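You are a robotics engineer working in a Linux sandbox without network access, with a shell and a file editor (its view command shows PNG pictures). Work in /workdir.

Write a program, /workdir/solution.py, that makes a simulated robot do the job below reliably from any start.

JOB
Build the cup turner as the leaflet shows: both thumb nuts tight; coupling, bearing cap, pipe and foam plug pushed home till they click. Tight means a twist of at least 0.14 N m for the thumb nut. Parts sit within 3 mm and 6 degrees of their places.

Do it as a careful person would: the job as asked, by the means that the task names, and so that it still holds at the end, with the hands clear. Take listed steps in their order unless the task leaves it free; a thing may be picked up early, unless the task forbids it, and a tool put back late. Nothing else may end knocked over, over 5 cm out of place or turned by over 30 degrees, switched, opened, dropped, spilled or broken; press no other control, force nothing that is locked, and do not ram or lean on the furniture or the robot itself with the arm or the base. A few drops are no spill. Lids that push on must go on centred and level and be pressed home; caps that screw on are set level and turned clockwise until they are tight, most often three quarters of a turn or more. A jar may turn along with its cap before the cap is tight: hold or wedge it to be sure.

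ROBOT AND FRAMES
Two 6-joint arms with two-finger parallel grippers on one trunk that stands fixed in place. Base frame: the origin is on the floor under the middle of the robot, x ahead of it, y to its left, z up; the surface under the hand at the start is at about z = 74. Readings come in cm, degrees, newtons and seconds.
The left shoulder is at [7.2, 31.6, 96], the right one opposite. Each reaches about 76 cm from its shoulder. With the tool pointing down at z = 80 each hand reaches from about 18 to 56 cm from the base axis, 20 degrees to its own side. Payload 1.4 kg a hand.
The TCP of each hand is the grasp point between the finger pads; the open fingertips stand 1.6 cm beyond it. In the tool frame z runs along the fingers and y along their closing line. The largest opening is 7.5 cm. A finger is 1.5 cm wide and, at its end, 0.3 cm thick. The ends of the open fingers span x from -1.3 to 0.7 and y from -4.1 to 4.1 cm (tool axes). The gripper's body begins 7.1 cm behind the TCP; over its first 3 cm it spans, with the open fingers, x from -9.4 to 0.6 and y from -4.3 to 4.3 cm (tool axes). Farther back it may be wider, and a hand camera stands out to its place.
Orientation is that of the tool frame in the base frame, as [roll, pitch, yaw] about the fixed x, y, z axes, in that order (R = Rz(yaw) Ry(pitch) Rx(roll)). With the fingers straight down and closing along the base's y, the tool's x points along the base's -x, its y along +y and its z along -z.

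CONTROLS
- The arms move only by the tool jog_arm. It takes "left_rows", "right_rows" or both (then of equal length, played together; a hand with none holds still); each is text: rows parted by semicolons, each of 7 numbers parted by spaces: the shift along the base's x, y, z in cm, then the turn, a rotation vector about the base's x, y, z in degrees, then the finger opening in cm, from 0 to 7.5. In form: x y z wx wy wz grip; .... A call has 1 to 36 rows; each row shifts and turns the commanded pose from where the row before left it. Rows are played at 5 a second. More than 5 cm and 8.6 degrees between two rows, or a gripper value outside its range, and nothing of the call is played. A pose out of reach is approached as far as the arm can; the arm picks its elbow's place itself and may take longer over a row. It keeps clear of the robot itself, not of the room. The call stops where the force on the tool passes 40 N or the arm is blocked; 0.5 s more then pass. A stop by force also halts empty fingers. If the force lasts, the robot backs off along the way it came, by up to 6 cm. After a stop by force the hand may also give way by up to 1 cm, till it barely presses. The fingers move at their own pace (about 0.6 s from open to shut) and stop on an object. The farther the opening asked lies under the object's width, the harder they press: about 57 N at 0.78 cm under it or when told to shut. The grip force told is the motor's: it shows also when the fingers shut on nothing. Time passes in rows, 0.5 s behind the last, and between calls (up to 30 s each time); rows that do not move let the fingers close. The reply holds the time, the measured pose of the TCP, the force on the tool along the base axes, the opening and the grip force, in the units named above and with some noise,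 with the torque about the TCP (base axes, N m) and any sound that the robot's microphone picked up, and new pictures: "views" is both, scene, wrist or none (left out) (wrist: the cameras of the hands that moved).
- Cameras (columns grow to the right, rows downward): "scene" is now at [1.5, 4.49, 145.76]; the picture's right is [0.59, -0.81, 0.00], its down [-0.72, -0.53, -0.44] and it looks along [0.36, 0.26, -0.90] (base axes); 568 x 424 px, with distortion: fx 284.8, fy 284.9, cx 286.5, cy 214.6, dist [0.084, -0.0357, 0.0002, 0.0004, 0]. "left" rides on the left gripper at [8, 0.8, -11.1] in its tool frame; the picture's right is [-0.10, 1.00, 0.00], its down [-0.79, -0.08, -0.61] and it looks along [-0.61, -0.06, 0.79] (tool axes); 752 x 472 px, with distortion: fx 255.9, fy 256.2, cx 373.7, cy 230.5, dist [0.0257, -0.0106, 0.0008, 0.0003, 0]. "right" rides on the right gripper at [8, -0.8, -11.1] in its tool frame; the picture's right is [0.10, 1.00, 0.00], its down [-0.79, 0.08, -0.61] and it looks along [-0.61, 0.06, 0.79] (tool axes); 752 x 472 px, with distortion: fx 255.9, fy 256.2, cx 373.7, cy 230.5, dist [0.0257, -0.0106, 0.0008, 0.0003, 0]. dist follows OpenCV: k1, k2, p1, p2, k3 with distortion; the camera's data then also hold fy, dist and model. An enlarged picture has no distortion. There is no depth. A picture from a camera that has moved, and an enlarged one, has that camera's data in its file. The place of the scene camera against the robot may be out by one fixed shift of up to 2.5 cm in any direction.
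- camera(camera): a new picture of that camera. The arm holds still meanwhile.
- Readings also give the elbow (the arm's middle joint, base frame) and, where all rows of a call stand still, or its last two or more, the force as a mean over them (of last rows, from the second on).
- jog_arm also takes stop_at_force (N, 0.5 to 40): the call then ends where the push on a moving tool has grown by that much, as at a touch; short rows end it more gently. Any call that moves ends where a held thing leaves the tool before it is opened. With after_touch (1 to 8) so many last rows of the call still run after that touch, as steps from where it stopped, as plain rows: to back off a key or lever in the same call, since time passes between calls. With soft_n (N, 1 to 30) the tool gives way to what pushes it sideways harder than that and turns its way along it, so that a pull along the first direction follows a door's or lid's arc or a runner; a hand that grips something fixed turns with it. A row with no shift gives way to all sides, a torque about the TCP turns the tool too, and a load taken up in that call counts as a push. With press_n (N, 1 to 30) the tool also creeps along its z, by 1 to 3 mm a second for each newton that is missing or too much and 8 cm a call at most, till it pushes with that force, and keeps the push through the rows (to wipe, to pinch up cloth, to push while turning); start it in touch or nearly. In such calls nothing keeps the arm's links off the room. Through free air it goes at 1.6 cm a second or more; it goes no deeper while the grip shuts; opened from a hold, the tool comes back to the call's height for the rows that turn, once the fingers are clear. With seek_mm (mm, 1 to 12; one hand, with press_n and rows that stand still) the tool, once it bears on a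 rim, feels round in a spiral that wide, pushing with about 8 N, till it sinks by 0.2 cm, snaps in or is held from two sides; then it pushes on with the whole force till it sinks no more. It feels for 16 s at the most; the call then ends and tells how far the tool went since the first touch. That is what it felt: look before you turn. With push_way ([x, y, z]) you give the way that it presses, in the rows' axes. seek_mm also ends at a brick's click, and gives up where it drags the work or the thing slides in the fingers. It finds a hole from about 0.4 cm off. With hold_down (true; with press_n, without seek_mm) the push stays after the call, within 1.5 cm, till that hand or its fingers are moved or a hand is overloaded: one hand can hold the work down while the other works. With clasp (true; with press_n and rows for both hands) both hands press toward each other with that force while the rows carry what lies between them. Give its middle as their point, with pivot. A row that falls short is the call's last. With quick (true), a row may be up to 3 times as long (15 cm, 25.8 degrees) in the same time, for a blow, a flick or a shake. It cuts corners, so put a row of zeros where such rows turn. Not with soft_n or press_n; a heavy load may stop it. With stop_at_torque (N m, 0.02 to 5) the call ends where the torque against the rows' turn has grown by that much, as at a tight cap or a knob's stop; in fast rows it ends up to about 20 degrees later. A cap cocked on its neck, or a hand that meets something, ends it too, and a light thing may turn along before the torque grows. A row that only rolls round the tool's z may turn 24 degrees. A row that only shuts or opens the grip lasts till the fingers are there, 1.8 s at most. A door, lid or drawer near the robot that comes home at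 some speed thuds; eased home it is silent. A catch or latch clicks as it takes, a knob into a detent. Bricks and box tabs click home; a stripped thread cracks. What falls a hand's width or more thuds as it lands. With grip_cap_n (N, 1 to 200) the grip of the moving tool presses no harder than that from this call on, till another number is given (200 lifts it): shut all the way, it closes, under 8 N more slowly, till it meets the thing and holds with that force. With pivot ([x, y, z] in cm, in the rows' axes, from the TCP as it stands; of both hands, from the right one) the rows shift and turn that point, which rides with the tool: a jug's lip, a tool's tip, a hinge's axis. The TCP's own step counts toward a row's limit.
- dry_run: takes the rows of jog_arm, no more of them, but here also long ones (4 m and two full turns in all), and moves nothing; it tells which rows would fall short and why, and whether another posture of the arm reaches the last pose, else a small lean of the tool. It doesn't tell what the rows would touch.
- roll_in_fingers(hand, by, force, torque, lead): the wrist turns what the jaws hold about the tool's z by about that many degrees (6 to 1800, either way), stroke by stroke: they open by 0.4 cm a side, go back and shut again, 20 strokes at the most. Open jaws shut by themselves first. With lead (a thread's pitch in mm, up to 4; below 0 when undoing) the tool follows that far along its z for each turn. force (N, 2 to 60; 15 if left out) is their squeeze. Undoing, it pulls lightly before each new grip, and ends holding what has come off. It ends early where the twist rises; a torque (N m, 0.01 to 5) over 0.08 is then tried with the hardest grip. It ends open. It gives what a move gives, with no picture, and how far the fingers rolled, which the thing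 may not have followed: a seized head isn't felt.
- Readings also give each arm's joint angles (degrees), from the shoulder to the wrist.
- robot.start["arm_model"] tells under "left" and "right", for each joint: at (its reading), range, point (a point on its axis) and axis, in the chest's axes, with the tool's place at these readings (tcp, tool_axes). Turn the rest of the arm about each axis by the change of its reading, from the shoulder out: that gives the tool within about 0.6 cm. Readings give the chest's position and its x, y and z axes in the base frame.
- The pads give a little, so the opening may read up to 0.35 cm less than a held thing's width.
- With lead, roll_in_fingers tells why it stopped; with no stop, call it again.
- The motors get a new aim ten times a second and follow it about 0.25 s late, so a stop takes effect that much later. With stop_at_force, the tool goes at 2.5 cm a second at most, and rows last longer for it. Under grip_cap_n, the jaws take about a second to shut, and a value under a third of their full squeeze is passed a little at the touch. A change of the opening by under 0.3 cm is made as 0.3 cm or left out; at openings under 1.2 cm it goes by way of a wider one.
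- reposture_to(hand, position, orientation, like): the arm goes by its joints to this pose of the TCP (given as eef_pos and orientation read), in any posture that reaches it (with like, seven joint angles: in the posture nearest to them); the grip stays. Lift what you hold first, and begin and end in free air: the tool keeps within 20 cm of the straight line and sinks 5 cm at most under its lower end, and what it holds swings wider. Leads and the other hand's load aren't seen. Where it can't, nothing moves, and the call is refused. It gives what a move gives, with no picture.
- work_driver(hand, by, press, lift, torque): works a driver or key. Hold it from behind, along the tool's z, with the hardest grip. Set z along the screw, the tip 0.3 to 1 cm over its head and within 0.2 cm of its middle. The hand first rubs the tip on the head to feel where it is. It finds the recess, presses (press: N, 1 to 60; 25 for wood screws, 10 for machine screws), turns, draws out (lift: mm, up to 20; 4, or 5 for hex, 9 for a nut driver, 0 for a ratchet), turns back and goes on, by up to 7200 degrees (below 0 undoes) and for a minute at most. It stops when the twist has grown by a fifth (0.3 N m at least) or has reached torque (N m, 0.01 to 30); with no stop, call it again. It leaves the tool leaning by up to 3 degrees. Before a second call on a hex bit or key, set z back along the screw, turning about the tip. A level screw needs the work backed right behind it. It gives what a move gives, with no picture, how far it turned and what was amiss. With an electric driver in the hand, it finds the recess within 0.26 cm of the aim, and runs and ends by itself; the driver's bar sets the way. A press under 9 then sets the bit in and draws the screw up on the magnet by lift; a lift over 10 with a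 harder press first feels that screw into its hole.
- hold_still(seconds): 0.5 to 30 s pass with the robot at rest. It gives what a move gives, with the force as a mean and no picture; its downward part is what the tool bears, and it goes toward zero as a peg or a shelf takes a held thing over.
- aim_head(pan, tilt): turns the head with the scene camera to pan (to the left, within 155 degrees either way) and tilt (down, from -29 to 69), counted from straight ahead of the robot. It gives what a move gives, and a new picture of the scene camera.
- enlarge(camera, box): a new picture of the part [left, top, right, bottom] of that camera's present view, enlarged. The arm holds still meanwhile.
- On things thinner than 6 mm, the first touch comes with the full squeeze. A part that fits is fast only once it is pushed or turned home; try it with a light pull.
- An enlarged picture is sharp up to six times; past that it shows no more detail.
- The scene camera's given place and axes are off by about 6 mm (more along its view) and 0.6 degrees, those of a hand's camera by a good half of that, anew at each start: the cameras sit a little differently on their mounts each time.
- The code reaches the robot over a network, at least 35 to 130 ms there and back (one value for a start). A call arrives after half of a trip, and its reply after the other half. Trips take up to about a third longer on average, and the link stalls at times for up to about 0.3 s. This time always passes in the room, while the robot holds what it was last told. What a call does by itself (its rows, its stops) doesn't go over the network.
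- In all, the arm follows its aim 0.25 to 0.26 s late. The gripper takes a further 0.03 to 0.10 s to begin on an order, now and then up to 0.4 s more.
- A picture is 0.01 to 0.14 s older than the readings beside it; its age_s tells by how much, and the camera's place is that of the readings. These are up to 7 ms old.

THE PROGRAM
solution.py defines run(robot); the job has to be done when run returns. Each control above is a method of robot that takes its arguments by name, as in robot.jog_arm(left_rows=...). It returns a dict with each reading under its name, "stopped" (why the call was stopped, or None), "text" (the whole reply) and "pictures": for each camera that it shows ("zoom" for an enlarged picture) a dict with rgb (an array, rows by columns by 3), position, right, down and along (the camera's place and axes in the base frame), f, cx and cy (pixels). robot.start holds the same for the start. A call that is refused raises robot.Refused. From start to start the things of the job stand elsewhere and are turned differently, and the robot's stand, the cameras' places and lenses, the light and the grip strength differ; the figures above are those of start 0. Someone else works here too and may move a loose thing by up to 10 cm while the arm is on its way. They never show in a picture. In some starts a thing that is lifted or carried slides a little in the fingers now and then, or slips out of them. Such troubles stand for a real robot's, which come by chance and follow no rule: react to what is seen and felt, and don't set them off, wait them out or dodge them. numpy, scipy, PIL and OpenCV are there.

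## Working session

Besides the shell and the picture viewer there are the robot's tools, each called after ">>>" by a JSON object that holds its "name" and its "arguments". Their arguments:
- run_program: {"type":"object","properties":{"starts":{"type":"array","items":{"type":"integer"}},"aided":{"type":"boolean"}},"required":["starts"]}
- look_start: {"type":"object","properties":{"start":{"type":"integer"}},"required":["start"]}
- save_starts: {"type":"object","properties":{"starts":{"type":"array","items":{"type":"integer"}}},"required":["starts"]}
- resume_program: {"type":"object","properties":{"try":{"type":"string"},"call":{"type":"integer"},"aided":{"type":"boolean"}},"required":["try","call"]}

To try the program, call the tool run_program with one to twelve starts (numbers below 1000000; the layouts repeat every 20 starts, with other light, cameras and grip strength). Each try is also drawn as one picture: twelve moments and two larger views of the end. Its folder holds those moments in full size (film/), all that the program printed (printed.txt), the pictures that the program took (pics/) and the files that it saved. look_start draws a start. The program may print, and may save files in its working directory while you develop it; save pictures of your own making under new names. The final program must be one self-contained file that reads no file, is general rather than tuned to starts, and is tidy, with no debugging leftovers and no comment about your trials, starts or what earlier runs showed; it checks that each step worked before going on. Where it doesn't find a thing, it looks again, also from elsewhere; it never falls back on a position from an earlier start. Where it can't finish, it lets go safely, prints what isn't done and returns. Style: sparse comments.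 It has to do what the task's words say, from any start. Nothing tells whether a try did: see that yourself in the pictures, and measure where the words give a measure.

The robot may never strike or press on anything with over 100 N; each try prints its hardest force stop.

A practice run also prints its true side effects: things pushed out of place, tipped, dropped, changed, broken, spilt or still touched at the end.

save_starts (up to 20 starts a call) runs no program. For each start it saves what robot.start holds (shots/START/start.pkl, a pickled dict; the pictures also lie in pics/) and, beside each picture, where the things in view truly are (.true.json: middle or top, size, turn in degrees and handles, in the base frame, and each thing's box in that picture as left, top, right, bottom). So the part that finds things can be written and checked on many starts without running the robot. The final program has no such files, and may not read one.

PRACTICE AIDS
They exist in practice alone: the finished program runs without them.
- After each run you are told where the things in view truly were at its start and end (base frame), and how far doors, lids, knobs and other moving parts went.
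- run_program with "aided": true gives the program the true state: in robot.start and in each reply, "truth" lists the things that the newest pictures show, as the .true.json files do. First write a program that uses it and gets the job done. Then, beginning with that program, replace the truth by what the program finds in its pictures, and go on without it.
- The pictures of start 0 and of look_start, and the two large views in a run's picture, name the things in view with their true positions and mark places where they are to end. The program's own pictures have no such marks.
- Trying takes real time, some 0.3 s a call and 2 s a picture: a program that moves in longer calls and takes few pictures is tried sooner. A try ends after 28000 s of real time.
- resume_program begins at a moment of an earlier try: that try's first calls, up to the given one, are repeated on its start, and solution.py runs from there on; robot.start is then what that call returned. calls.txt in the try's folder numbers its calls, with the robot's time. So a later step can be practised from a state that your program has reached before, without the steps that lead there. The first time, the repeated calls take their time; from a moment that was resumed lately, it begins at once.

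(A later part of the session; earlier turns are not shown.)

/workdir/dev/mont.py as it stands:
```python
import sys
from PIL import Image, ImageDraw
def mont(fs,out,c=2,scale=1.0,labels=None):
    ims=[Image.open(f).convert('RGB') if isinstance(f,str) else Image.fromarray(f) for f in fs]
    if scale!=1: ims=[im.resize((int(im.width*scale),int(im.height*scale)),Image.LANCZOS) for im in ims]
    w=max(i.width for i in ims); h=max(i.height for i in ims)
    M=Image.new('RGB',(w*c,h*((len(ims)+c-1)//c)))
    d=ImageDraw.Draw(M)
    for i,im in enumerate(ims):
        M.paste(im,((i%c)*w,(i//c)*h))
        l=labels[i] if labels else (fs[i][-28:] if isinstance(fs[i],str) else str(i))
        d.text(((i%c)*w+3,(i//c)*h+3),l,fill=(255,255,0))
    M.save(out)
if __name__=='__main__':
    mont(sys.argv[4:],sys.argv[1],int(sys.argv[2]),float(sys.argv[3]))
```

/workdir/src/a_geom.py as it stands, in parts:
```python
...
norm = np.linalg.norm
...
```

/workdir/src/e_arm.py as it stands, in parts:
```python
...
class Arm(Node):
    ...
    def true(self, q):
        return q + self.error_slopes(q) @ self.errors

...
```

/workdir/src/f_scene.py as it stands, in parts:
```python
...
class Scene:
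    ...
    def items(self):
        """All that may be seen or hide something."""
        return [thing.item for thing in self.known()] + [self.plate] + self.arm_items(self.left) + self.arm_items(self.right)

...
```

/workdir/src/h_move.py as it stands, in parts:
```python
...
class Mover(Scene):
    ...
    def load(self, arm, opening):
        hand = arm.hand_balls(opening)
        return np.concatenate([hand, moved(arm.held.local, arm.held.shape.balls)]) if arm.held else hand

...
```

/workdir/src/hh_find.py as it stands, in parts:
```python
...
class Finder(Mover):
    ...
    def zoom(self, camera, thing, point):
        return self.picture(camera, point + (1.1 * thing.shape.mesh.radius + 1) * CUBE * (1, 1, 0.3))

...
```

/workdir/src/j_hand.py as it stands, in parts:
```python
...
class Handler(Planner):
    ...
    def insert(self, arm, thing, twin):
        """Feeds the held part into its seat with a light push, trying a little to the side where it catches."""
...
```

View /tmp/m.png

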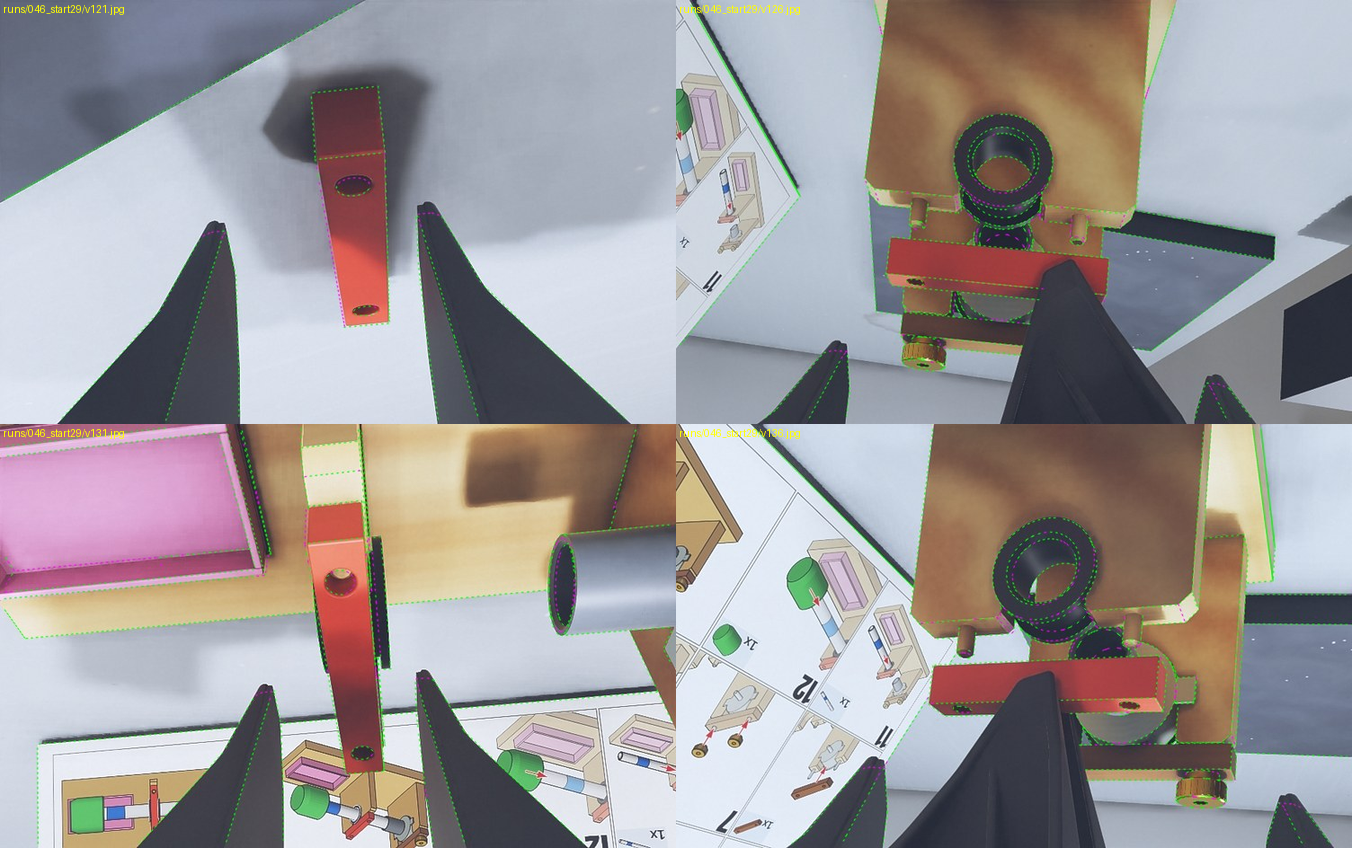

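```bash
cd /workdir; python - <<'E'
import pickle
L=pickle.load(open('runs/046_start29/log.pkl','rb'))
print(len(L))
for i,(n,k,r) in enumerate(L):
    t=r.get('text','')
    ex=[l for l in t.split('\n') if l and not l.startswith(('left_','right_','t:','chest','head pan','stops so far'))]
    if any('click' in l or 'sound' in l or 'thud' in l for l in ex): print(i+460,n,ex)
print(L[150][2].keys())
for i in range(148,163): print(i+460,L[i][0],L[i][2].get('left_ft_force'),L[i][2].get('left_eef_pos'),L[i][2].get('left_gripper_width'), {a:(b if len(str(b))<30 else len(b.split(';'))) for a,b in L[i][1].items()})
E
grep -n "cap" runs/042_start31/log.txt | grep -v " pic" | cut -c1-160 | tail -12; grep -n "click" runs/04[12]*/log.txt | cut -c1-150 | head -40
```

```text
259
dict_keys(['stopped', 'text', 't', 'left_eef_pos', 'left_orientation', 'left_ft_force', 'left_moment', 'left_gripper_width', 'left_grasp_force', 'left_joint angles', 'left_elbow', 'right_eef_pos', 'right_orientation', 'right_ft_force', 'right_moment', 'right_gripper_width', 'right_grasp_force', 'right_joint angles', 'right_elbow', "left joints allow a turn about the tool's z of", 'chest position', 'chest axes', 'head pan, tilt'])
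608 enlarge None None None {'camera': 'right', 'box': [247, 64, 493, 219]}
609 jog_arm [1.0, 0.3, 0.8] [36.56, 25.39, 88.14] 1.05 {'views': 'none', 'left_rows': 10}
610 jog_arm [0.2, -0.2, -0.8] [36.29, 25.36, 87.85] 1.05 {'views': 'none', 'left_rows': 10}
611 jog_arm [1.1, -0.3, -0.5] [36.39, 25.2, 87.88] 1.05 {'views': 'none', 'left_rows': 10}
612 jog_arm [-0.7, 0.8, -0.6] [36.4, 25.36, 87.89] 1.05 {'views': 'none', 'left_rows': 10}
613 jog_arm [-2.5, 1.3, 8.8] [36.58, 25.27, 87.5] 1.05 {'views': 'none', 'left_rows': 14}
614 jog_arm [-0.5, -0.6, 0.7] [36.37, 25.39, 87.73] 1.05 {'views': 'none', 'left_rows': 7}
615 jog_arm [-3.1, -0.1, 8.9] [37.01, 25.3, 87.56] 1.05 {'views': 'none', 'left_rows': 13}
616 jog_arm [-1.1, -0.1, 0.0] [36.44, 25.34, 87.9] 1.05 {'views': 'none', 'left_rows': 7}
617 jog_arm [0.4, -0.5, 1.2] [36.38, 25.34, 86.63] 1.05 {'views': 'none', 'left_rows': 14}
618 jog_arm [0.6, 0.7, -0.1] [36.47, 25.34, 86.66] 1.05 {'views': 'none', 'left_rows': 4}
619 jog_arm [-0.1, -0.6, -0.5] [36.47, 25.31, 86.66] 2.06 {'views': 'none', 'left_rows': 1, 'grip_cap_n': 200}
620 jog_arm [0.1, 1.1, -1.7] [34.17, 24.84, 90.51] 2.06 {'views': 'none', 'left_rows': 6}
621 camera None None None {'camera': 'left'}
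622 jog_arm [0.0, -0.4, -1.6] [34.25, 24.8, 90.6] 2.06 {'views': 'none', 'right_rows': 36}
314:[432 992s]     bearing cap [21.   49.75] ((54.07 1.18) (52.35 1.14) (15.69 0.78))
317:[435 996s]     inspect bearing cap [ 0.7  -0.25 -0.67] ((56.83 1.03 B1 89 0) (56.02 1.05 B1 90 0) (38.06 0.89 B1 9 9) (36.32 0.87 B1 170 9))
325:[439 1007s] ways bearing cap target (16 0) ((15.77 left True))
328:[448 1025s] gripped bearing cap 1.40 1.32 [-0.02 -0.01 -0.03 -0.18  0.01  0.14]
330:[450 1028s] ways bearing cap target (1 0) ((12.78 left True))
335:[462 1059s] gripped bearing cap 1.20 1.06 [ 0.29  0.05  0.09 -0.15 -0.59 -0.1 ]
336:[465 1071s] ways bearing cap target (0 1) ((3.41 right False))
405:[537 1196s] TROUBLE the bearing cap does not click
406:[539 1199s] ways bearing cap target (0 1) ((4.10 right False))
475:[613 1335s] TROUBLE the bearing cap does not click
476:[615 1337s] ways bearing cap target (0 1) ((4.11 right False))
501:[649 1407s] bearing cap sits [-0.01 -0.   -0.02  0.19 -0.27  0.81]
runs/041_start16/log.txt:385:[513 1123s] TROUBLE the bearing cap does not click
runs/041_start16/log.txt:390:    raise Trouble(f'the {thing.name} does not click')
runs/041_start16/log.txt:391:<run_path>.Trouble: the bearing cap does not click
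runs/042_start20/log.txt:332:[414 925s] TROUBLE the coupling does not click
runs/042_start22/log.txt:453:[576 1263s] TROUBLE the bearing cap does not click
runs/042_start22/log.txt:532:[645 1391s] TROUBLE the bearing cap does not click
runs/042_start22/log.txt:607:[718 1524s] TROUBLE the bearing cap does not click
runs/042_start22/log.txt:680:[790 1653s] TROUBLE the bearing cap does not click
runs/042_start22/log.txt:685:    raise Trouble(f'the {thing.name} does not click')
runs/042_start22/log.txt:686:<run_path>.Trouble: the bearing cap does not click
runs/042_start25/log.txt:316:[436 981s] TROUBLE the coupling does not click
runs/042_start25/log.txt:349:[481 1102s] TROUBLE the coupling does not click
runs/042_start25/log.txt:391:[540 1274s] TROUBLE the coupling does not click
runs/042_start25/log.txt:438:[596 1393s] TROUBLE the coupling does not click
runs/042_start26/log.txt:344:[464 1059s] TROUBLE the coupling does not click
runs/042_start26/log.txt:371:[496 1190s] TROUBLE the coupling does not click
runs/042_start28/log.txt:426:[550 1297s] TROUBLE the bearing cap does not click
runs/042_start29/log.txt:422:[531 1293s] TROUBLE the coupling does not click
runs/042_start29/log.txt:515:[599 1427s] TROUBLE the coupling does not click
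runs/042_start29/log.txt:609:[666 1561s] TROUBLE the coupling does not click
runs/042_start29/log.txt:707:[734 1710s] TROUBLE the coupling does not click
runs/042_start29/log.txt:712:    raise Trouble(f'the {thing.name} does not click')
runs/042_start29/log.txt:713:<run_path>.Trouble: the coupling does not click
runs/042_start31/log.txt:405:[537 1196s] TROUBLE the bearing cap does not click
runs/042_start31/log.txt:475:[613 1335s] TROUBLE the bearing cap does not click
```

```bash
cd /workdir; sed -n 470,503p runs/042_start31/log.txt | grep -v " pic" | cut -c1-200; grep -n -i "sound\|snap" runs/04*/log.txt | cut -c1-160 | head -30; grep -n "def clicked" -B3 -A6 src/f_scene.py; grep -n "sounds" src/*.py
```

```text
[606 1324s] press 25 0.08 [-0.12 -0.37  0.03] [ 0.8  3.6 18.7] None
[607 1326s] press 27 0.13 [-0.1  -0.55  0.04] [-1.1  0.1 18.9] None
[608 1328s] press 29 0.16 [-0.15 -0.43  0.03] [-1.4 -1.  19.7] None
[609 1329s] press 31 0.32 [-0.18 -0.52  0.04] [-0.6  0.9 22.8] None
[610 1331s] press 33 0.39 [-0.2  -0.87  0.06] [-1.  -1.2 25.1] None
[613 1335s] TROUBLE the bearing cap does not click
[615 1337s] ways bearing cap target (0 1) ((4.11 right False))
[618 1346s]       again False (PU bush)
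[618 1346s] hold [-0.02  0.    0.02  0.05 -0.03  0.11] 0.00
[628 1375s] try 0 [0. 0. 0.] 1.16
[629 1377s] fed 0.96 [-1.4 -1.7  1.2] [-0.    0.21  0.96]
[630 1379s] try 1 [-0.04  0.04 -0.  ] 1.19
[631 1381s] fed 0.95 [-0.5 -0.3  3.2] [-0.02  0.25  0.95]
[632 1383s] try 2 [ 0.01 -0.08  0.  ] 1.21
[633 1385s] fed 0.20 [-2.  -5.3 -0.4] [ 0.49 -0.24  0.2 ]
[634 1387s] press 5 0.60 [-0.02 -0.22  0.  ] [-0.1  1.2  2.3] None
[635 1388s] press 7 0.66 [ 0.01 -0.18  0.  ] [-1.2 -0.4  4.9] None
[636 1390s] press 9 0.68 [-0.04 -0.15  0.  ] [-0.6 -1.2  6.2] None
[637 1391s] press 11 0.72 [-0.04 -0.2   0.  ] [0.  0.7 8.7] None
[638 1393s] press 13 0.75 [-0.05 -0.2   0.  ] [-0.8  1.  11.4] None
[639 1394s] press 15 0.82 [-0.08 -0.28  0.  ] [-2.2 -3.1 11.3] None
[640 1396s] press 17 0.87 [-0.18 -0.26  0.  ] [-1.3 -2.7 13.1] None
[641 1398s] press 19 0.87 [-0.07 -0.22  0.  ] [-0.1  1.5 16.9] None
[642 1399s]     jog_arm heard: snap
[642 1399s] press 21 0.99 [-0.17 -0.24  0.  ] [-0.4 -0.3 18.2] None
[649 1407s] bearing cap sits [-0.01 -0.   -0.02  0.19 -0.27  0.81]
[649 1407s] CHECKPOINT pipe
[649 1407s] ways pipe target (2 56) ((7.84 right False))
runs/041_start11/log.txt:313:[462 1020s]     jog_arm heard: snap
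runs/041_start16/log.txt:273:[384 862s]     jog_arm heard: snap | stopped in row 7 (right hand): the arm was blocked; the commanded pose is now the measured one
runs/042_start22/log.txt:315:[434 950s]     jog_arm heard: snap
runs/042_start28/log.txt:296:[418 990s]     jog_arm heard: snap | stopped in row 9 (right hand): the arm was blocked; the commanded pose is now the measured one
runs/042_start31/log.txt:267:[380 868s]     jog_arm heard: snap | stopped in row 5 (right hand): the arm was blocked; the commanded pose is now the measured one
runs/042_start31/log.txt:498:[642 1399s]     jog_arm heard: snap
runs/042_start31/log.txt:534:[695 1513s]     jog_arm heard: snap
runs/042_start31/log.txt:561:[737 1597s]     jog_arm heard: snap
runs/042_start36/log.txt:326:[467 1056s]     jog_arm heard: snap | stopped in row 7 (right hand): the arm was blocked; the commanded pose is now the measured on
runs/046_start29/log.txt:37:[509 1271s]     jog_arm heard: snap
runs/046_start29/log.txt:38:[510 1272s] squeezed 24 6.30 [ 0.8  0.2 -2.1] snap
61-                arm.read(reply)
62-        return reply
63-
64:    def clicked(self):
65-        return 'snap' in self.sounds or 'click' in self.sounds
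66-
67-    def known(self):
68-        return [thing for thing in self.things.values() if thing.placed()]
69-
70-    def supports(self):
src/f_scene.py:34:        self.robot, self.belief, self.sounds = robot, Belief(), ''
src/f_scene.py:58:        self.sounds += reply.get('heard') or ''
src/f_scene.py:65:        return 'snap' in self.sounds or 'click' in self.sounds
src/l_push.py:144:                    say('squeezed', force, arm.opening, arm.force, self.sounds)
src/m_job.py:159:            self.sounds = ''
```

```bash
cd /workdir; for r in 042_start31 042_start22 042_start28 041_start16; do echo == $r; grep -n "holes\|fed\|try \|cap sits\|ways bearing\|TROUBLE" runs/$r/log.txt | grep -v CHECK | awk -F'[][ ]' '{print}' | sed -n '/holes\|ways bearing/,$p' | cut -c1-110 | head -24; done; ls runs/042_start31/film
```

```text
== 042_start31
321:[438 1007s]     holes -0.85 47 0.19
324:[439 1007s]     holes -0.85 48 0.19
325:[439 1007s] ways bearing cap target (16 0) ((15.77 left True))
330:[450 1028s] ways bearing cap target (1 0) ((12.78 left True))
336:[465 1071s] ways bearing cap target (0 1) ((3.41 right False))
343:[477 1105s] try 0 [0. 0. 0.] 1.26
344:[478 1107s] fed 0.13 [-0.1 -1.8  0.3] [0.35 0.11 0.13]
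405:[537 1196s] TROUBLE the bearing cap does not click
406:[539 1199s] ways bearing cap target (0 1) ((4.10 right False))
414:[553 1240s] try 0 [0. 0. 0.] 1.53
415:[554 1243s] fed 0.15 [0.3 2.1 1.8] [ 0.09 -0.06  0.15]
475:[613 1335s] TROUBLE the bearing cap does not click
476:[615 1337s] ways bearing cap target (0 1) ((4.11 right False))
484:[628 1375s] try 0 [0. 0. 0.] 1.16
485:[629 1377s] fed 0.96 [-1.4 -1.7  1.2] [-0.    0.21  0.96]
486:[630 1379s] try 1 [-0.04  0.04 -0.  ] 1.19
487:[631 1381s] fed 0.95 [-0.5 -0.3  3.2] [-0.02  0.25  0.95]
488:[632 1383s] try 2 [ 0.01 -0.08  0.  ] 1.21
489:[633 1385s] fed 0.20 [-2.  -5.3 -0.4] [ 0.49 -0.24  0.2 ]
501:[649 1407s] bearing cap sits [-0.01 -0.   -0.02  0.19 -0.27  0.81]
514:[671 1456s] try 0 [0. 0. 0.] 8.87
515:[672 1459s] fed 7.84 [-0.2 -1.3 -0.1] [ 7.84 -0.41 -0.11]
516:[673 1462s] try 1 [-0.    0.08 -0.09] 8.73
517:[674 1465s] fed 7.85 [ 1.1 -0.1  0.8] [ 7.84 -0.12 -0.14]
== 042_start22
358:[486 1080s]     holes 0.87 48 0.26
361:[487 1080s]     holes 0.87 42 0.19
362:[487 1080s] ways bearing cap target (49 0) ((15.89 left True))
367:[496 1099s] ways bearing cap target (1 0) ((12.69 left True))
373:[509 1134s] ways bearing cap target (0 1) ((3.31 right False))
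380:[518 1159s] try 0 [0. 0. 0.] 1.31
381:[519 1162s] fed 0.97 [-1.1 -3.1  2.2] [-0.07  0.04  0.97]
382:[520 1164s] try 1 [-0.04  0.04 -0.  ] 1.61
383:[521 1166s] fed 1.01 [1.2 2.9 4.7] [-0.14 -0.    1.01]
384:[522 1168s] try 2 [ 0.01 -0.08  0.  ] 1.13
385:[523 1170s] fed 0.17 [1.1 2.5 2.9] [ 0.04 -0.09  0.17]
453:[576 1263s] TROUBLE the bearing cap does not click
454:[578 1266s] ways bearing cap target (0 1) ((3.52 right False))
462:[589 1300s] try 0 [0. 0. 0.] 1.26
463:[590 1302s] fed 0.12 [-1.7 -0.9  1.1] [ 0.22 -0.13  0.12]
532:[645 1391s] TROUBLE the bearing cap does not click
533:[647 1394s] ways bearing cap target (0 1) ((3.57 right False))
541:[659 1429s] try 0 [0. 0. 0.] 1.16
542:[660 1431s] fed 0.89 [-1.2 -1.7  2.6] [0.09 0.17 0.89]
543:[661 1433s] try 1 [-0.04  0.04 -0.  ] 1.23
544:[662 1436s] fed 0.96 [1.1 2.1 4. ] [-0.04  0.06  0.96]
545:[663 1437s] try 2 [ 0.01 -0.08  0.  ] 1.15
546:[664 1440s] fed 0.11 [1.  1.  0.4] [ 0.23 -0.2   0.11]
607:[718 1524s] TROUBLE the bearing cap does not click
== 042_start28
338:[459 1111s]     holes -0.79 45 0.42
341:[460 1111s]     holes -0.79 48 0.21
342:[460 1111s] ways bearing cap target (31 0) ((17.82 left True))
347:[472 1136s] ways bearing cap target (1 0) ((15.10 left True))
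353:[486 1176s] ways bearing cap target (0 1) ((4.65 right False))
361:[498 1211s] try 0 [0. 0. 0.] 1.07
362:[499 1213s] fed 0.10 [2.  0.4 0.6] [ 0.25 -0.14  0.1 ]
426:[550 1297s] TROUBLE the bearing cap does not click
427:[551 1299s] ways bearing cap target (0 1) ()
428:[551 1299s] ways bearing cap outlet (0 1) ()
429:[551 1299s] TROUBLE no grip is found for the bearing cap
430:[552 1310s] ways bearing cap target (0 1) ()
431:[552 1310s] ways bearing cap outlet (0 1) ()
432:[552 1310s] TROUBLE no grip is found for the bearing cap
433:[553 1320s] ways bearing cap target (0 1) ()
434:[553 1320s] ways bearing cap outlet (0 1) ()
435:[553 1320s] TROUBLE no grip is found for the bearing cap
== 041_start16
306:[426 960s]     holes -0.90 45 0.26
309:[427 960s]     holes -0.90 47 0.14
310:[427 960s] ways bearing cap target (40 0) ((17.72 left True))
315:[436 978s] ways bearing cap target (1 0) ((14.28 left True))
321:[450 1012s] ways bearing cap target (0 1) ((3.51 right False))
326:[458 1033s] try 0 [0. 0. 0.] 1.48
327:[459 1036s] fed 0.94 [2.5 4.5 4.7] [-0.04 -0.06  0.94]
328:[460 1037s] try 1 [-0.04  0.04 -0.  ] 1.11
329:[461 1039s] fed 0.95 [0.1 1.9 4.6] [-0.1  -0.08  0.95]
330:[462 1041s] try 2 [ 0.01 -0.08  0.  ] 1.05
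331:[463 1043s] fed 0.91 [-0.9 -1.7  3.9] [-0.08 -0.16  0.91]
332:[464 1045s] try 3 [0.06 0.08 0.  ] 1.31
333:[465 1047s] fed 0.89 [-3.8 -6.8  0.7] [-0.04 -0.04  0.89]
385:[513 1123s] TROUBLE the bearing cap does not click
00_0s.png
01_39s.png
02_80s.png
03_160s.png
04_256s.png
05_361s.png
06_561s.png
07_737s.png
08_915s.png
09_1135s.png
10_1326s.png
11_1617s.png
```

```bash
cd /workdir; python - <<'E'
import pickle,cv2,numpy as np,glob
ims=[];lab=[]
for run in ['042_start31','042_start22','042_start28','041_start16']:
  for f in sorted(glob.glob(f'runs/{run}/spy*.pkl')):
    d=pickle.load(open(f,'rb'))
    if d['thing']=='bearing cap' and abs(np.linalg.norm(d['aim'])-1)<1e-3:
        im=cv2.imdecode(d['rgb'],1); ims.append(np.ascontiguousarray(im[86:386,176:576])); lab.append(f'{run} {d["ck"]}')
import sys; sys.path.insert(0,'dev')
from mont import mont
print(lab)
mont(ims,'/tmp/m.png',4,0.9,lab)
E
```

```text
['042_start31 438', '042_start31 439', '042_start22 486', '042_start22 487', '042_start28 459', '042_start28 460', '041_start16 426', '041_start16 427']
```

View /tmp/m.png

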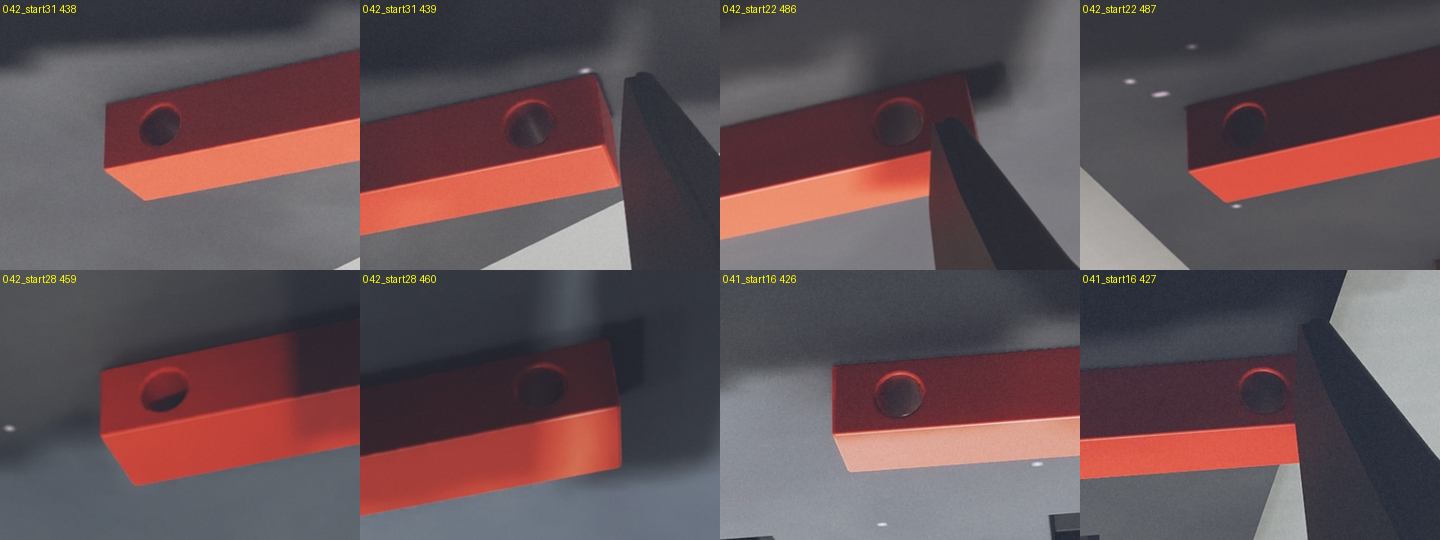

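```bash
cd /workdir; ls runs | head -20 | tr '\n' ' '; ls runs/001*/ runs/001*/pics runs/002*/pics | head -70 | tr '\n' ' '; python - <<'E'
import sys; sys.path.insert(0,'dev')
from mont import mont
import glob
fs=sorted(glob.glob('runs/046_start29/pics/*zoom.png'))
mont(fs[-8:],'/tmp/m.png',3,0.6)
E
```

```text
002_start0 003_start0 004_start1 005_start0 006_start0 006_start5 007_start6 007_start9 008_start0 009_start0 010_start0 011_start0 011_start3 012_start0 013_start0 014_start0 015_start0 016_start0 017_start0 018_start0 runs/002_start0/pics: 000_left.json 000_left.png 000_right.json 000_right.png 000_scene.json 000_scene.png 001_scene.json 001_scene.png 002_scene.json 002_scene.png 003_zoom.json 003_zoom.png 004_zoom.json 004_zoom.png 005_zoom.json 005_zoom.png 006_zoom.json 006_zoom.png 007_zoom.json 007_zoom.png 008_zoom.json 008_zoom.png 009_zoom.json 009_zoom.png 010_zoom.json 010_zoom.png 011_zoom.json 011_zoom.png 012_zoom.json 012_zoom.png 013_zoom.json 013_zoom.png ls: cannot access 'runs/001*/': No such file or directory
ls: cannot access 'runs/001*/pics': No such file or directory
```

View /tmp/m.png

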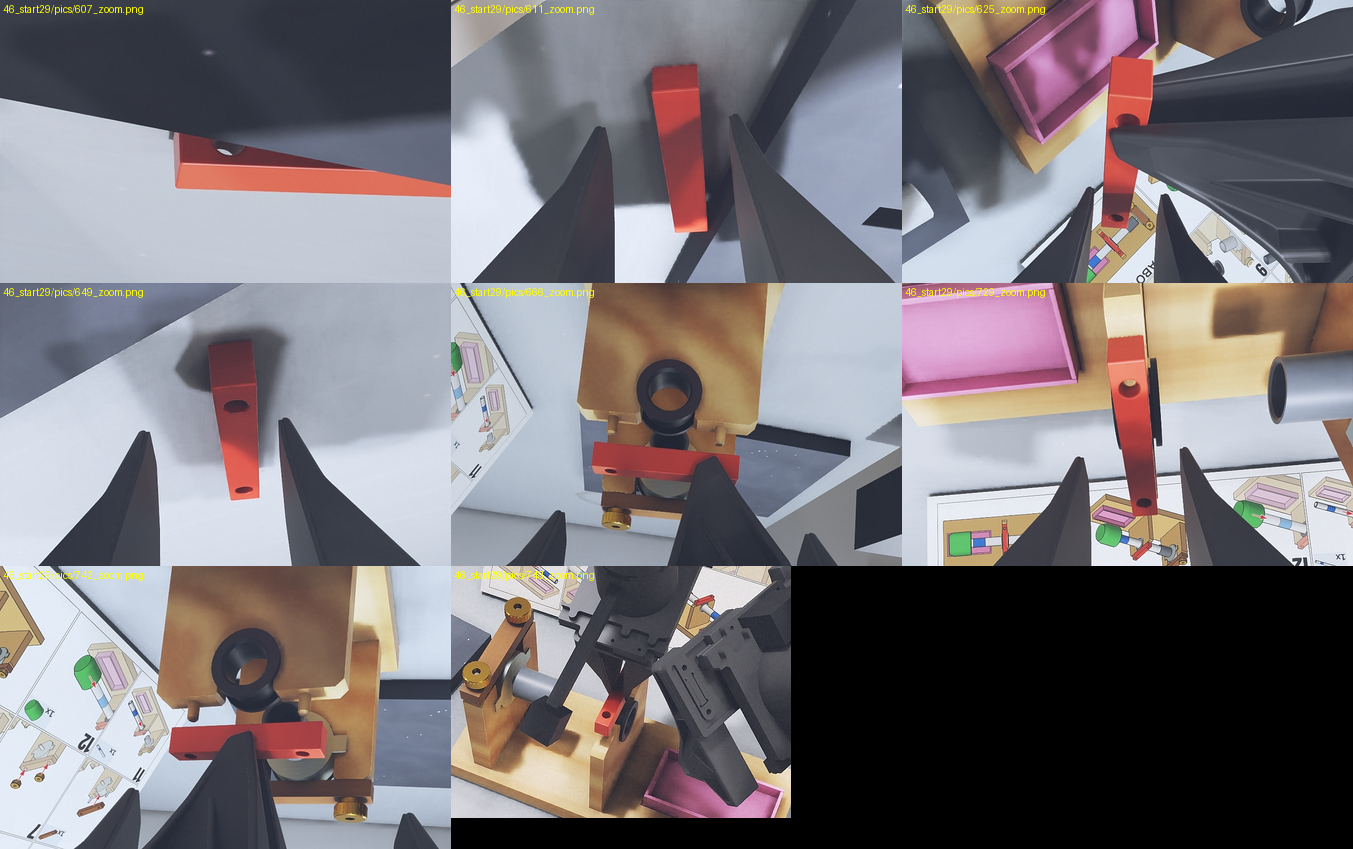

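```bash
cd /workdir; python - <<'E'
import sys; sys.path.insert(0,'dev')
from mont import mont
from PIL import Image
import numpy as np
a=Image.open('runs/046_start29/pics/649_zoom.png').crop((330,90,470,370)).resize((420,840),Image.LANCZOS)
b=Image.open('runs/046_start29/pics/729_zoom.png').crop((310,90,450,390)).resize((392,840),Image.LANCZOS)
c=Image.open('runs/046_start29/pics/625_zoom.png').crop((300,90,440,390)).resize((392,840),Image.LANCZOS)
mont([np.array(x) for x in (a,b,c)],'/tmp/m.png',3)
import glob
fs=sorted(glob.glob('runs/002_start0/pics/*zoom.png'))+sorted(glob.glob('runs/003_start0/pics/*zoom.png'))
print(len(fs)); mont(fs[:24],'/tmp/m2.png',6,0.33)
E
```

```text
18
```

View /tmp/m.png

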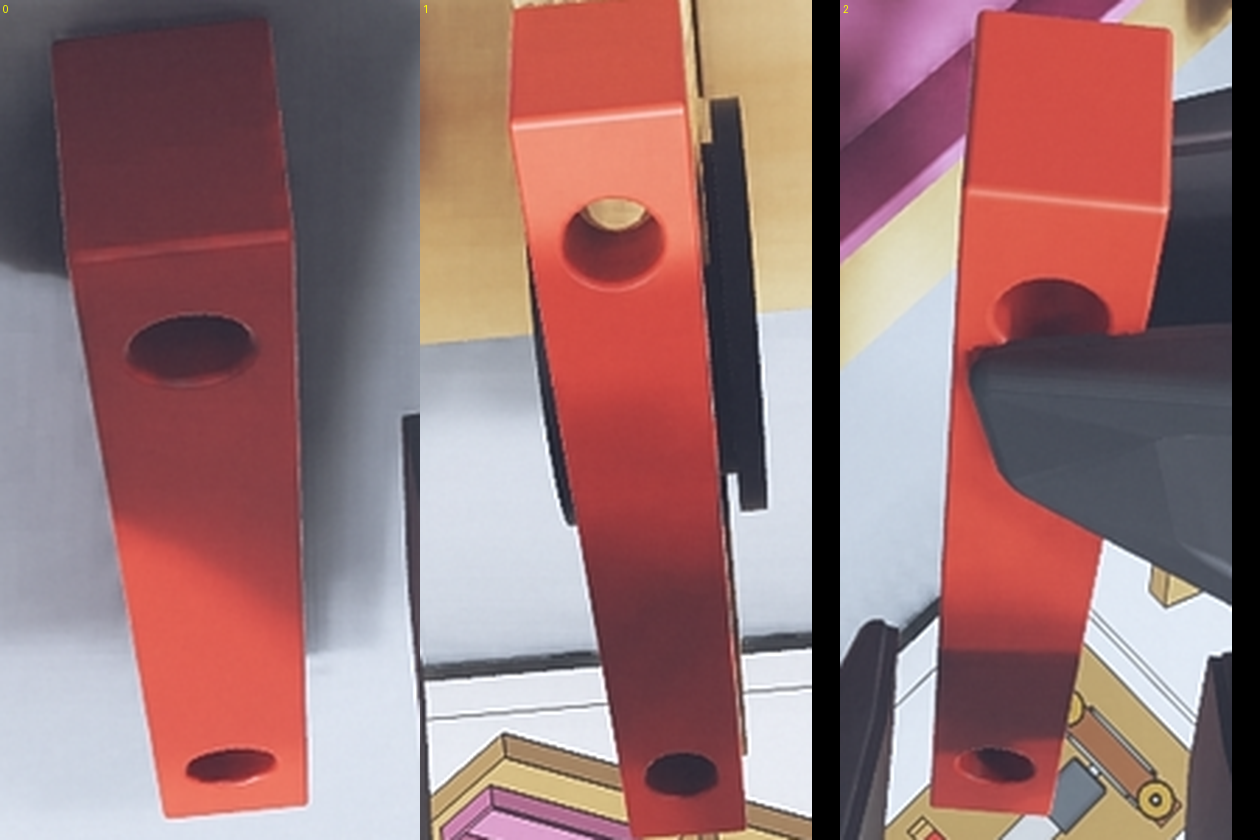

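View /tmp/m2.png

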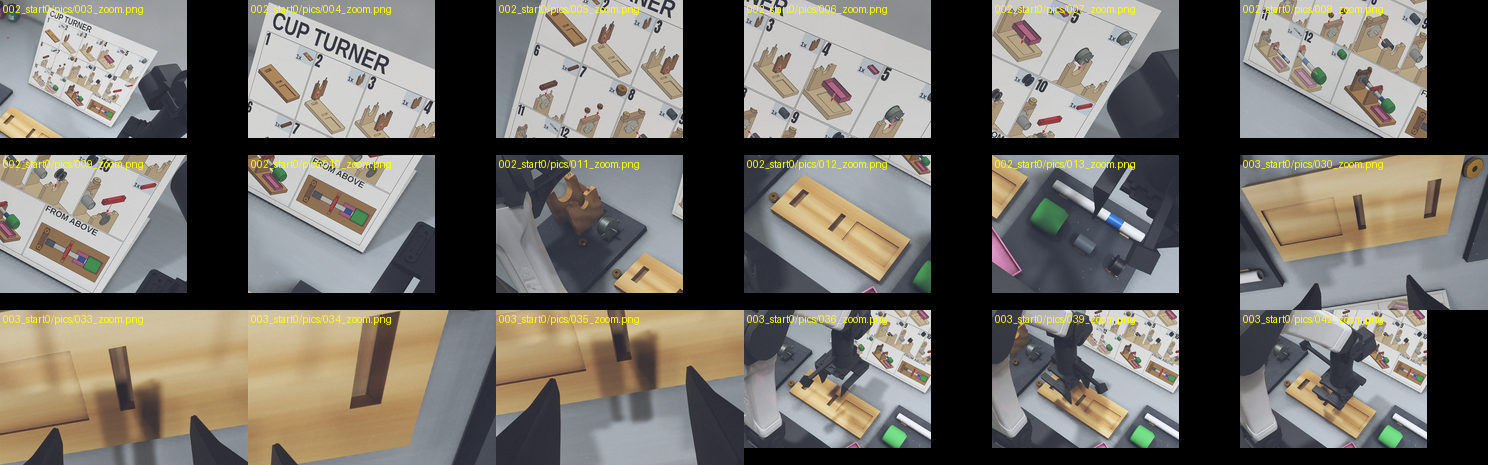

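```bash
cd /workdir; wc -l runs/046_start29/calls.txt; sed -n '1,3p;533,537p;620,623p' runs/046_start29/calls.txt | cut -c1-120; python - <<'E'
import json,glob
for s in range(20):
    seen=None
    for f in glob.glob(f'shots/{s}/**/*.true.json',recursive=True):
        d=json.load(open(f)); d=d if isinstance(d,list) else d.get('things',d)
        for t in d:
            if 'cap' in t['name']: seen=t
    print(s,seen and {k:v for k,v in seen.items() if k not in('box',)})
E
ls runs/004_start1/pics runs/005_start0/pics | tr '\n' ' ' | cut -c1-1500
```

```text
718 runs/046_start29/calls.txt
1 1.9 s camera
2 2.0 s enlarge
3 2.7 s enlarge
533 1325.1 s jog_arm
534 1326.9 s jog_arm
535 1327.0 s camera
536 1332.8 s jog_arm
537 1332.8 s camera
620 1538.6 s jog_arm
621 1538.7 s camera
622 1547.9 s jog_arm
623 1549.9 s jog_arm
0 {'name': 'bearing cap', 'centre': [19.9, 66.8, 76.4], 'size': [1.2, 8.0, 1.4], 'yaw': 180.0, 'tilt': 90, 'foot_top_z': [75.8, 77.0]}
1 {'name': 'bearing cap', 'centre': [20.8, 45.5, 76.4], 'size': [1.2, 8.0, 1.4], 'yaw': 82.0, 'tilt': 90, 'foot_top_z': [75.8, 77.0]}
2 {'name': 'bearing cap', 'centre': [40.8, 38.0, 76.4], 'size': [1.2, 8.0, 1.4], 'yaw': -12.0, 'tilt': 90, 'foot_top_z': [75.8, 77.0]}
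3 {'name': 'bearing cap', 'centre': [17.3, 51.3, 76.4], 'size': [1.2, 8.0, 1.4], 'yaw': -174.0, 'tilt': 90, 'foot_top_z': [75.8, 77.0]}
4 {'name': 'bearing cap', 'centre': [29.0, 53.8, 76.4], 'size': [1.2, 8.0, 1.4], 'yaw': -19.0, 'tilt': 90, 'foot_top_z': [75.8, 77.0]}
5 {'name': 'bearing cap', 'centre': [28.9, 48.2, 76.4], 'size': [1.2, 8.0, 1.4], 'yaw': 13.0, 'tilt': 90, 'foot_top_z': [75.8, 77.0]}
6 {'name': 'bearing cap', 'centre': [25.1, 60.5, 74.7], 'size': [1.2, 8.0, 1.4], 'yaw': 145.0, 'tilt': 180, 'foot_top_z': [74.0, 75.4]}
7 {'name': 'bearing cap', 'centre': [31.8, 55.0, 76.4], 'size': [1.2, 8.0, 1.4], 'yaw': 16.0, 'tilt': 90, 'foot_top_z': [75.8, 77.0]}
8 {'name': 'bearing cap', 'centre': [29.9, 42.7, 76.4], 'size': [1.2, 8.0, 1.4], 'yaw': -81.0, 'tilt': 90, 'foot_top_z': [75.8, 77.0]}
9 {'name': 'bearing cap', 'centre': [46.4, 57.7, 74.6], 'size': [1.2, 8.0, 1.4], 'yaw': -143.0, 'tilt': 90, 'foot_top_z': [74.0, 75.2]}
10 {'name': 'bearing cap', 'centre': [36.9, 40.5, 76.4], 'size': [1.2, 8.0, 1.4], 'yaw': -76.0, 'tilt': 90, 'foot_top_z': [75.8, 77.0]}
11 {'name': 'bearing cap', 'centre': [22.4, 53.1, 76.4], 'size': [1.2, 8.0, 1.4], 'yaw': 58.0, 'tilt': 90, 'foot_top_z': [75.8, 77.0]}
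12 {'name': 'bearing cap', 'centre': [21.3, 52.6, 74.6], 'size': [1.2, 8.0, 1.4], 'yaw': 0.0, 'tilt': 90, 'foot_top_z': [74.0, 75.2]}
13 {'name': 'bearing cap', 'centre': [58.7, 55.6, 76.4], 'size': [1.2, 8.0, 1.4], 'yaw': 17.0, 'tilt': 90, 'foot_top_z': [75.8, 77.0]}
14 {'name': 'bearing cap', 'centre': [29.2, 59.2, 76.4], 'size': [1.2, 8.0, 1.4], 'yaw': -90.0, 'tilt': 90, 'foot_top_z': [75.8, 77.0]}
15 {'name': 'bearing cap', 'centre': [30.7, 41.4, 76.4], 'size': [1.2, 8.0, 1.4], 'yaw': -124.0, 'tilt': 90, 'foot_top_z': [75.8, 77.0]}
16 {'name': 'bearing cap', 'centre': [36.5, 50.4, 76.4], 'size': [1.2, 8.0, 1.4], 'yaw': 55.0, 'tilt': 90, 'foot_top_z': [75.8, 77.0]}
17 {'name': 'bearing cap', 'centre': [51.5, 73.5, 76.4], 'size': [1.2, 8.0, 1.4], 'yaw': -19.0, 'tilt': 90, 'foot_top_z': [75.8, 77.0]}
18 {'name': 'bearing cap', 'centre': [22.2, 54.6, 76.4], 'size': [1.2, 8.0, 1.4], 'yaw': -90.0, 'tilt': 90, 'foot_top_z': [75.8, 77.0]}
19 {'name': 'bearing cap', 'centre': [31.1, 52.1, 76.4], 'size': [1.2, 8.0, 1.4], 'yaw': 77.0, 'tilt': 90, 'foot_top_z': [75.8, 77.0]}
runs/004_start1/pics: 000_left.json 000_left.png 000_right.json 000_right.png 000_scene.json 000_scene.png 002_left.json 002_left.png 003_zoom.json 003_zoom.png 004_zoom.json 004_zoom.png 005_zoom.json 005_zoom.png 006_zoom.json 006_zoom.png 008_left.json 008_left.png 009_zoom.json 009_zoom.png 011_zoom.json 011_zoom.png 012_zoom.json 012_zoom.png 014_left.json 014_left.png 015_zoom.json 015_zoom.png 017_zoom.json 017_zoom.png 019_left.json 019_left.png 020_zoom.json 020_zoom.png 021_zoom.json 021_zoom.png 024_left.json 024_left.png 026_left.json 026_left.png 027_zoom.json 027_zoom.png 030_left.json 030_left.png 031_zoom.json 031_zoom.png 033_left.json 033_left.png 034_zoom.json 034_zoom.png 037_left.json 037_left.png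 039_right.json 039_right.png 040_zoom.json 040_zoom.png 041_zoom.json 041_zoom.png 042_zoom.json 042_zoom.png 043_zoom.json 043_zoom.png 044_zoom.json 044_zoom.png 047_right.json 047_right.png 048_zoom.json 048_zoom.png 049_zoom.json 049_zoom.png 050_zoom.json 050_zoom.png 051_zoom.json 051_zoom.png 054_right.json 054_right.png 055_zoom.json 055_zoom.png 056_zoom.json 056_zoom.png 057_zoom.json 057_zoom.png 058_zoom.json 058_zoom.png 060_right.json 060_right.png 061_zoom.json 061_zoom.png 062_zoom.json 062_zoom.png 065_right.json 065_right.png 066_zoom.json 066_zoom.png 067_zoom.json 067_zoom.png 069_right.json 069_right.png 070_zoom.json 070_zoom.png  runs/005_start0/pics: 000_left.json 000_left.png 000_right.json 000_right.png 000_scene.json 000_scene.png 
```

```bash
cd /workdir; sed -n '336,345p;476,503p' runs/042_start31/log.txt | grep " pic" | cut -c1-60; ls runs/042_start31/pics/*zoom.png | tail -12 | tr '\n' ' '; python - <<'E'
import sys; sys.path.insert(0,'dev')
from mont import mont
import glob
fs=sorted(glob.glob('runs/042_start31/pics/*zoom.png'))
mont(fs[-12:],'/tmp/m.png',4,0.5)
E
```

```text
[467 1078s]   pic88 right x1.0 1.9s base:0.67/188(0.14) leaf
[467 1078s]   pic89 right x1.0 0.8s base:0.67/189(0.00) leaf
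[469 1081s]   pic90 right x1.0 1.5s base:0.65/172(0.12) leaf
[472 1093s]   pic91 left x1.0 0.7s base:0.53/100(0.19) leafl
[473 1093s]   pic92 left x4.2 0.6s base:0.82/121(0.07) B2:0.
[618 1346s]   pic110 right x1.0 3.7s leaflet:0.85/83(0.32) B
[618 1346s]   pic111 right x1.0 0.7s base:0.65/102(0.00) lea
[620 1352s]   pic112 right x1.0 1.2s base:0.64/196(0.16) lea
[623 1363s]   pic113 left x1.0 1.1s base:0.48/81(0.34) leafl
[624 1363s]   pic114 left x4.7 0.7s base:0.79/55(0.03) leafl
[649 1407s]   pic115 right x1.0 0.9s base:0.64/227(0.10) lea
runs/042_start31/pics/506_zoom.png runs/042_start31/pics/524_zoom.png runs/042_start31/pics/548_zoom.png runs/042_start31/pics/570_zoom.png runs/042_start31/pics/602_zoom.png runs/042_start31/pics/627_zoom.png runs/042_start31/pics/647_zoom.png runs/042_start31/pics/679_zoom.png runs/042_start31/pics/711_zoom.png runs/042_start31/pics/724_zoom.png runs/042_start31/pics/737_zoom.png runs/042_start31/pics/765_zoom.png 
```

View /tmp/m.png

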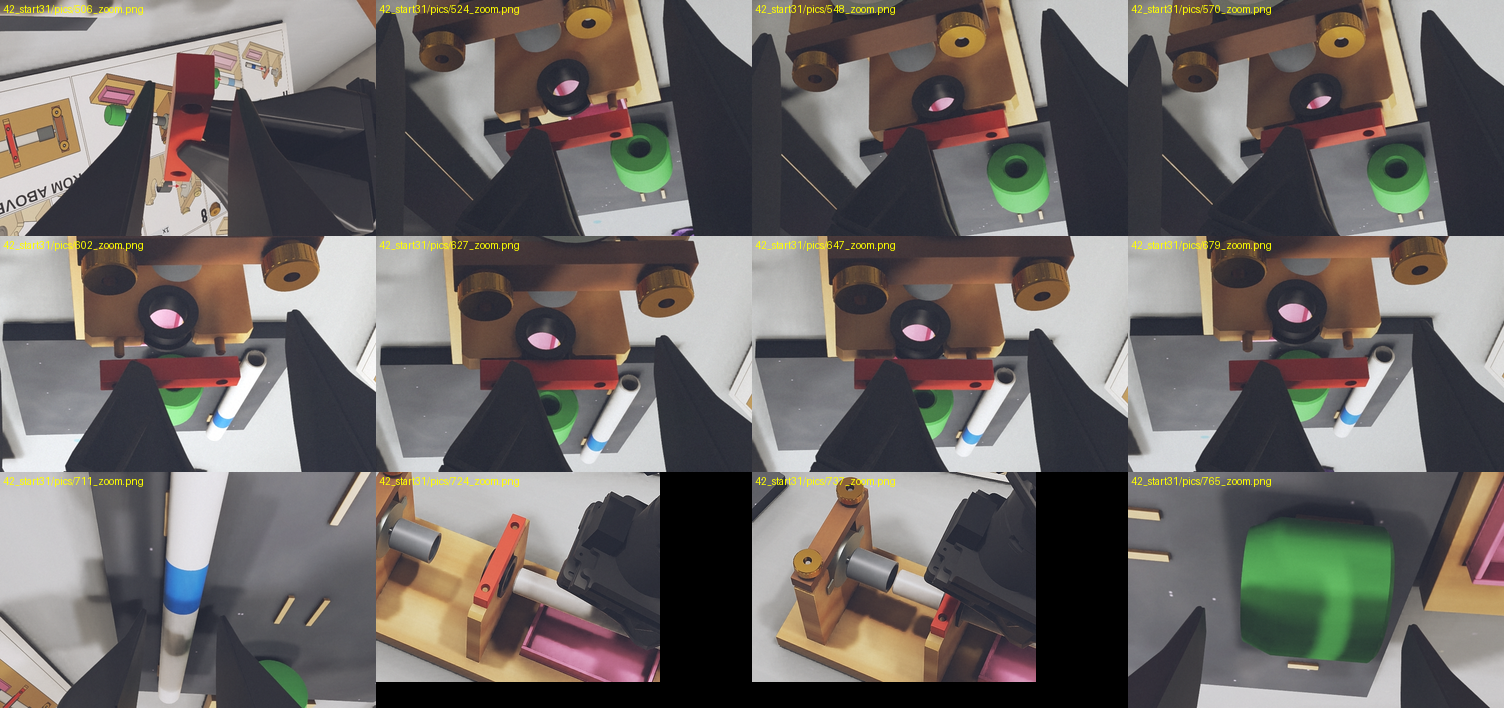

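```bash
cd /workdir; python - <<'E'
import sys; sys.path.insert(0,'dev')
from mont import mont
from PIL import Image
import numpy as np
a=Image.open('runs/042_start31/pics/724_zoom.png').crop((170,60,350,290)).resize((630,805),Image.LANCZOS)
b=Image.open('runs/042_start31/pics/506_zoom.png').crop((280,90,480,380)).resize((555,805),Image.LANCZOS)
mont([np.array(x) for x in (a,b)],'/tmp/m.png',2)
import glob
fs=sorted(glob.glob('runs/004_start1/pics/*zoom.png'))
mont(fs,'/tmp/m2.png',7,0.28)
E
```

```text
(no output)
```

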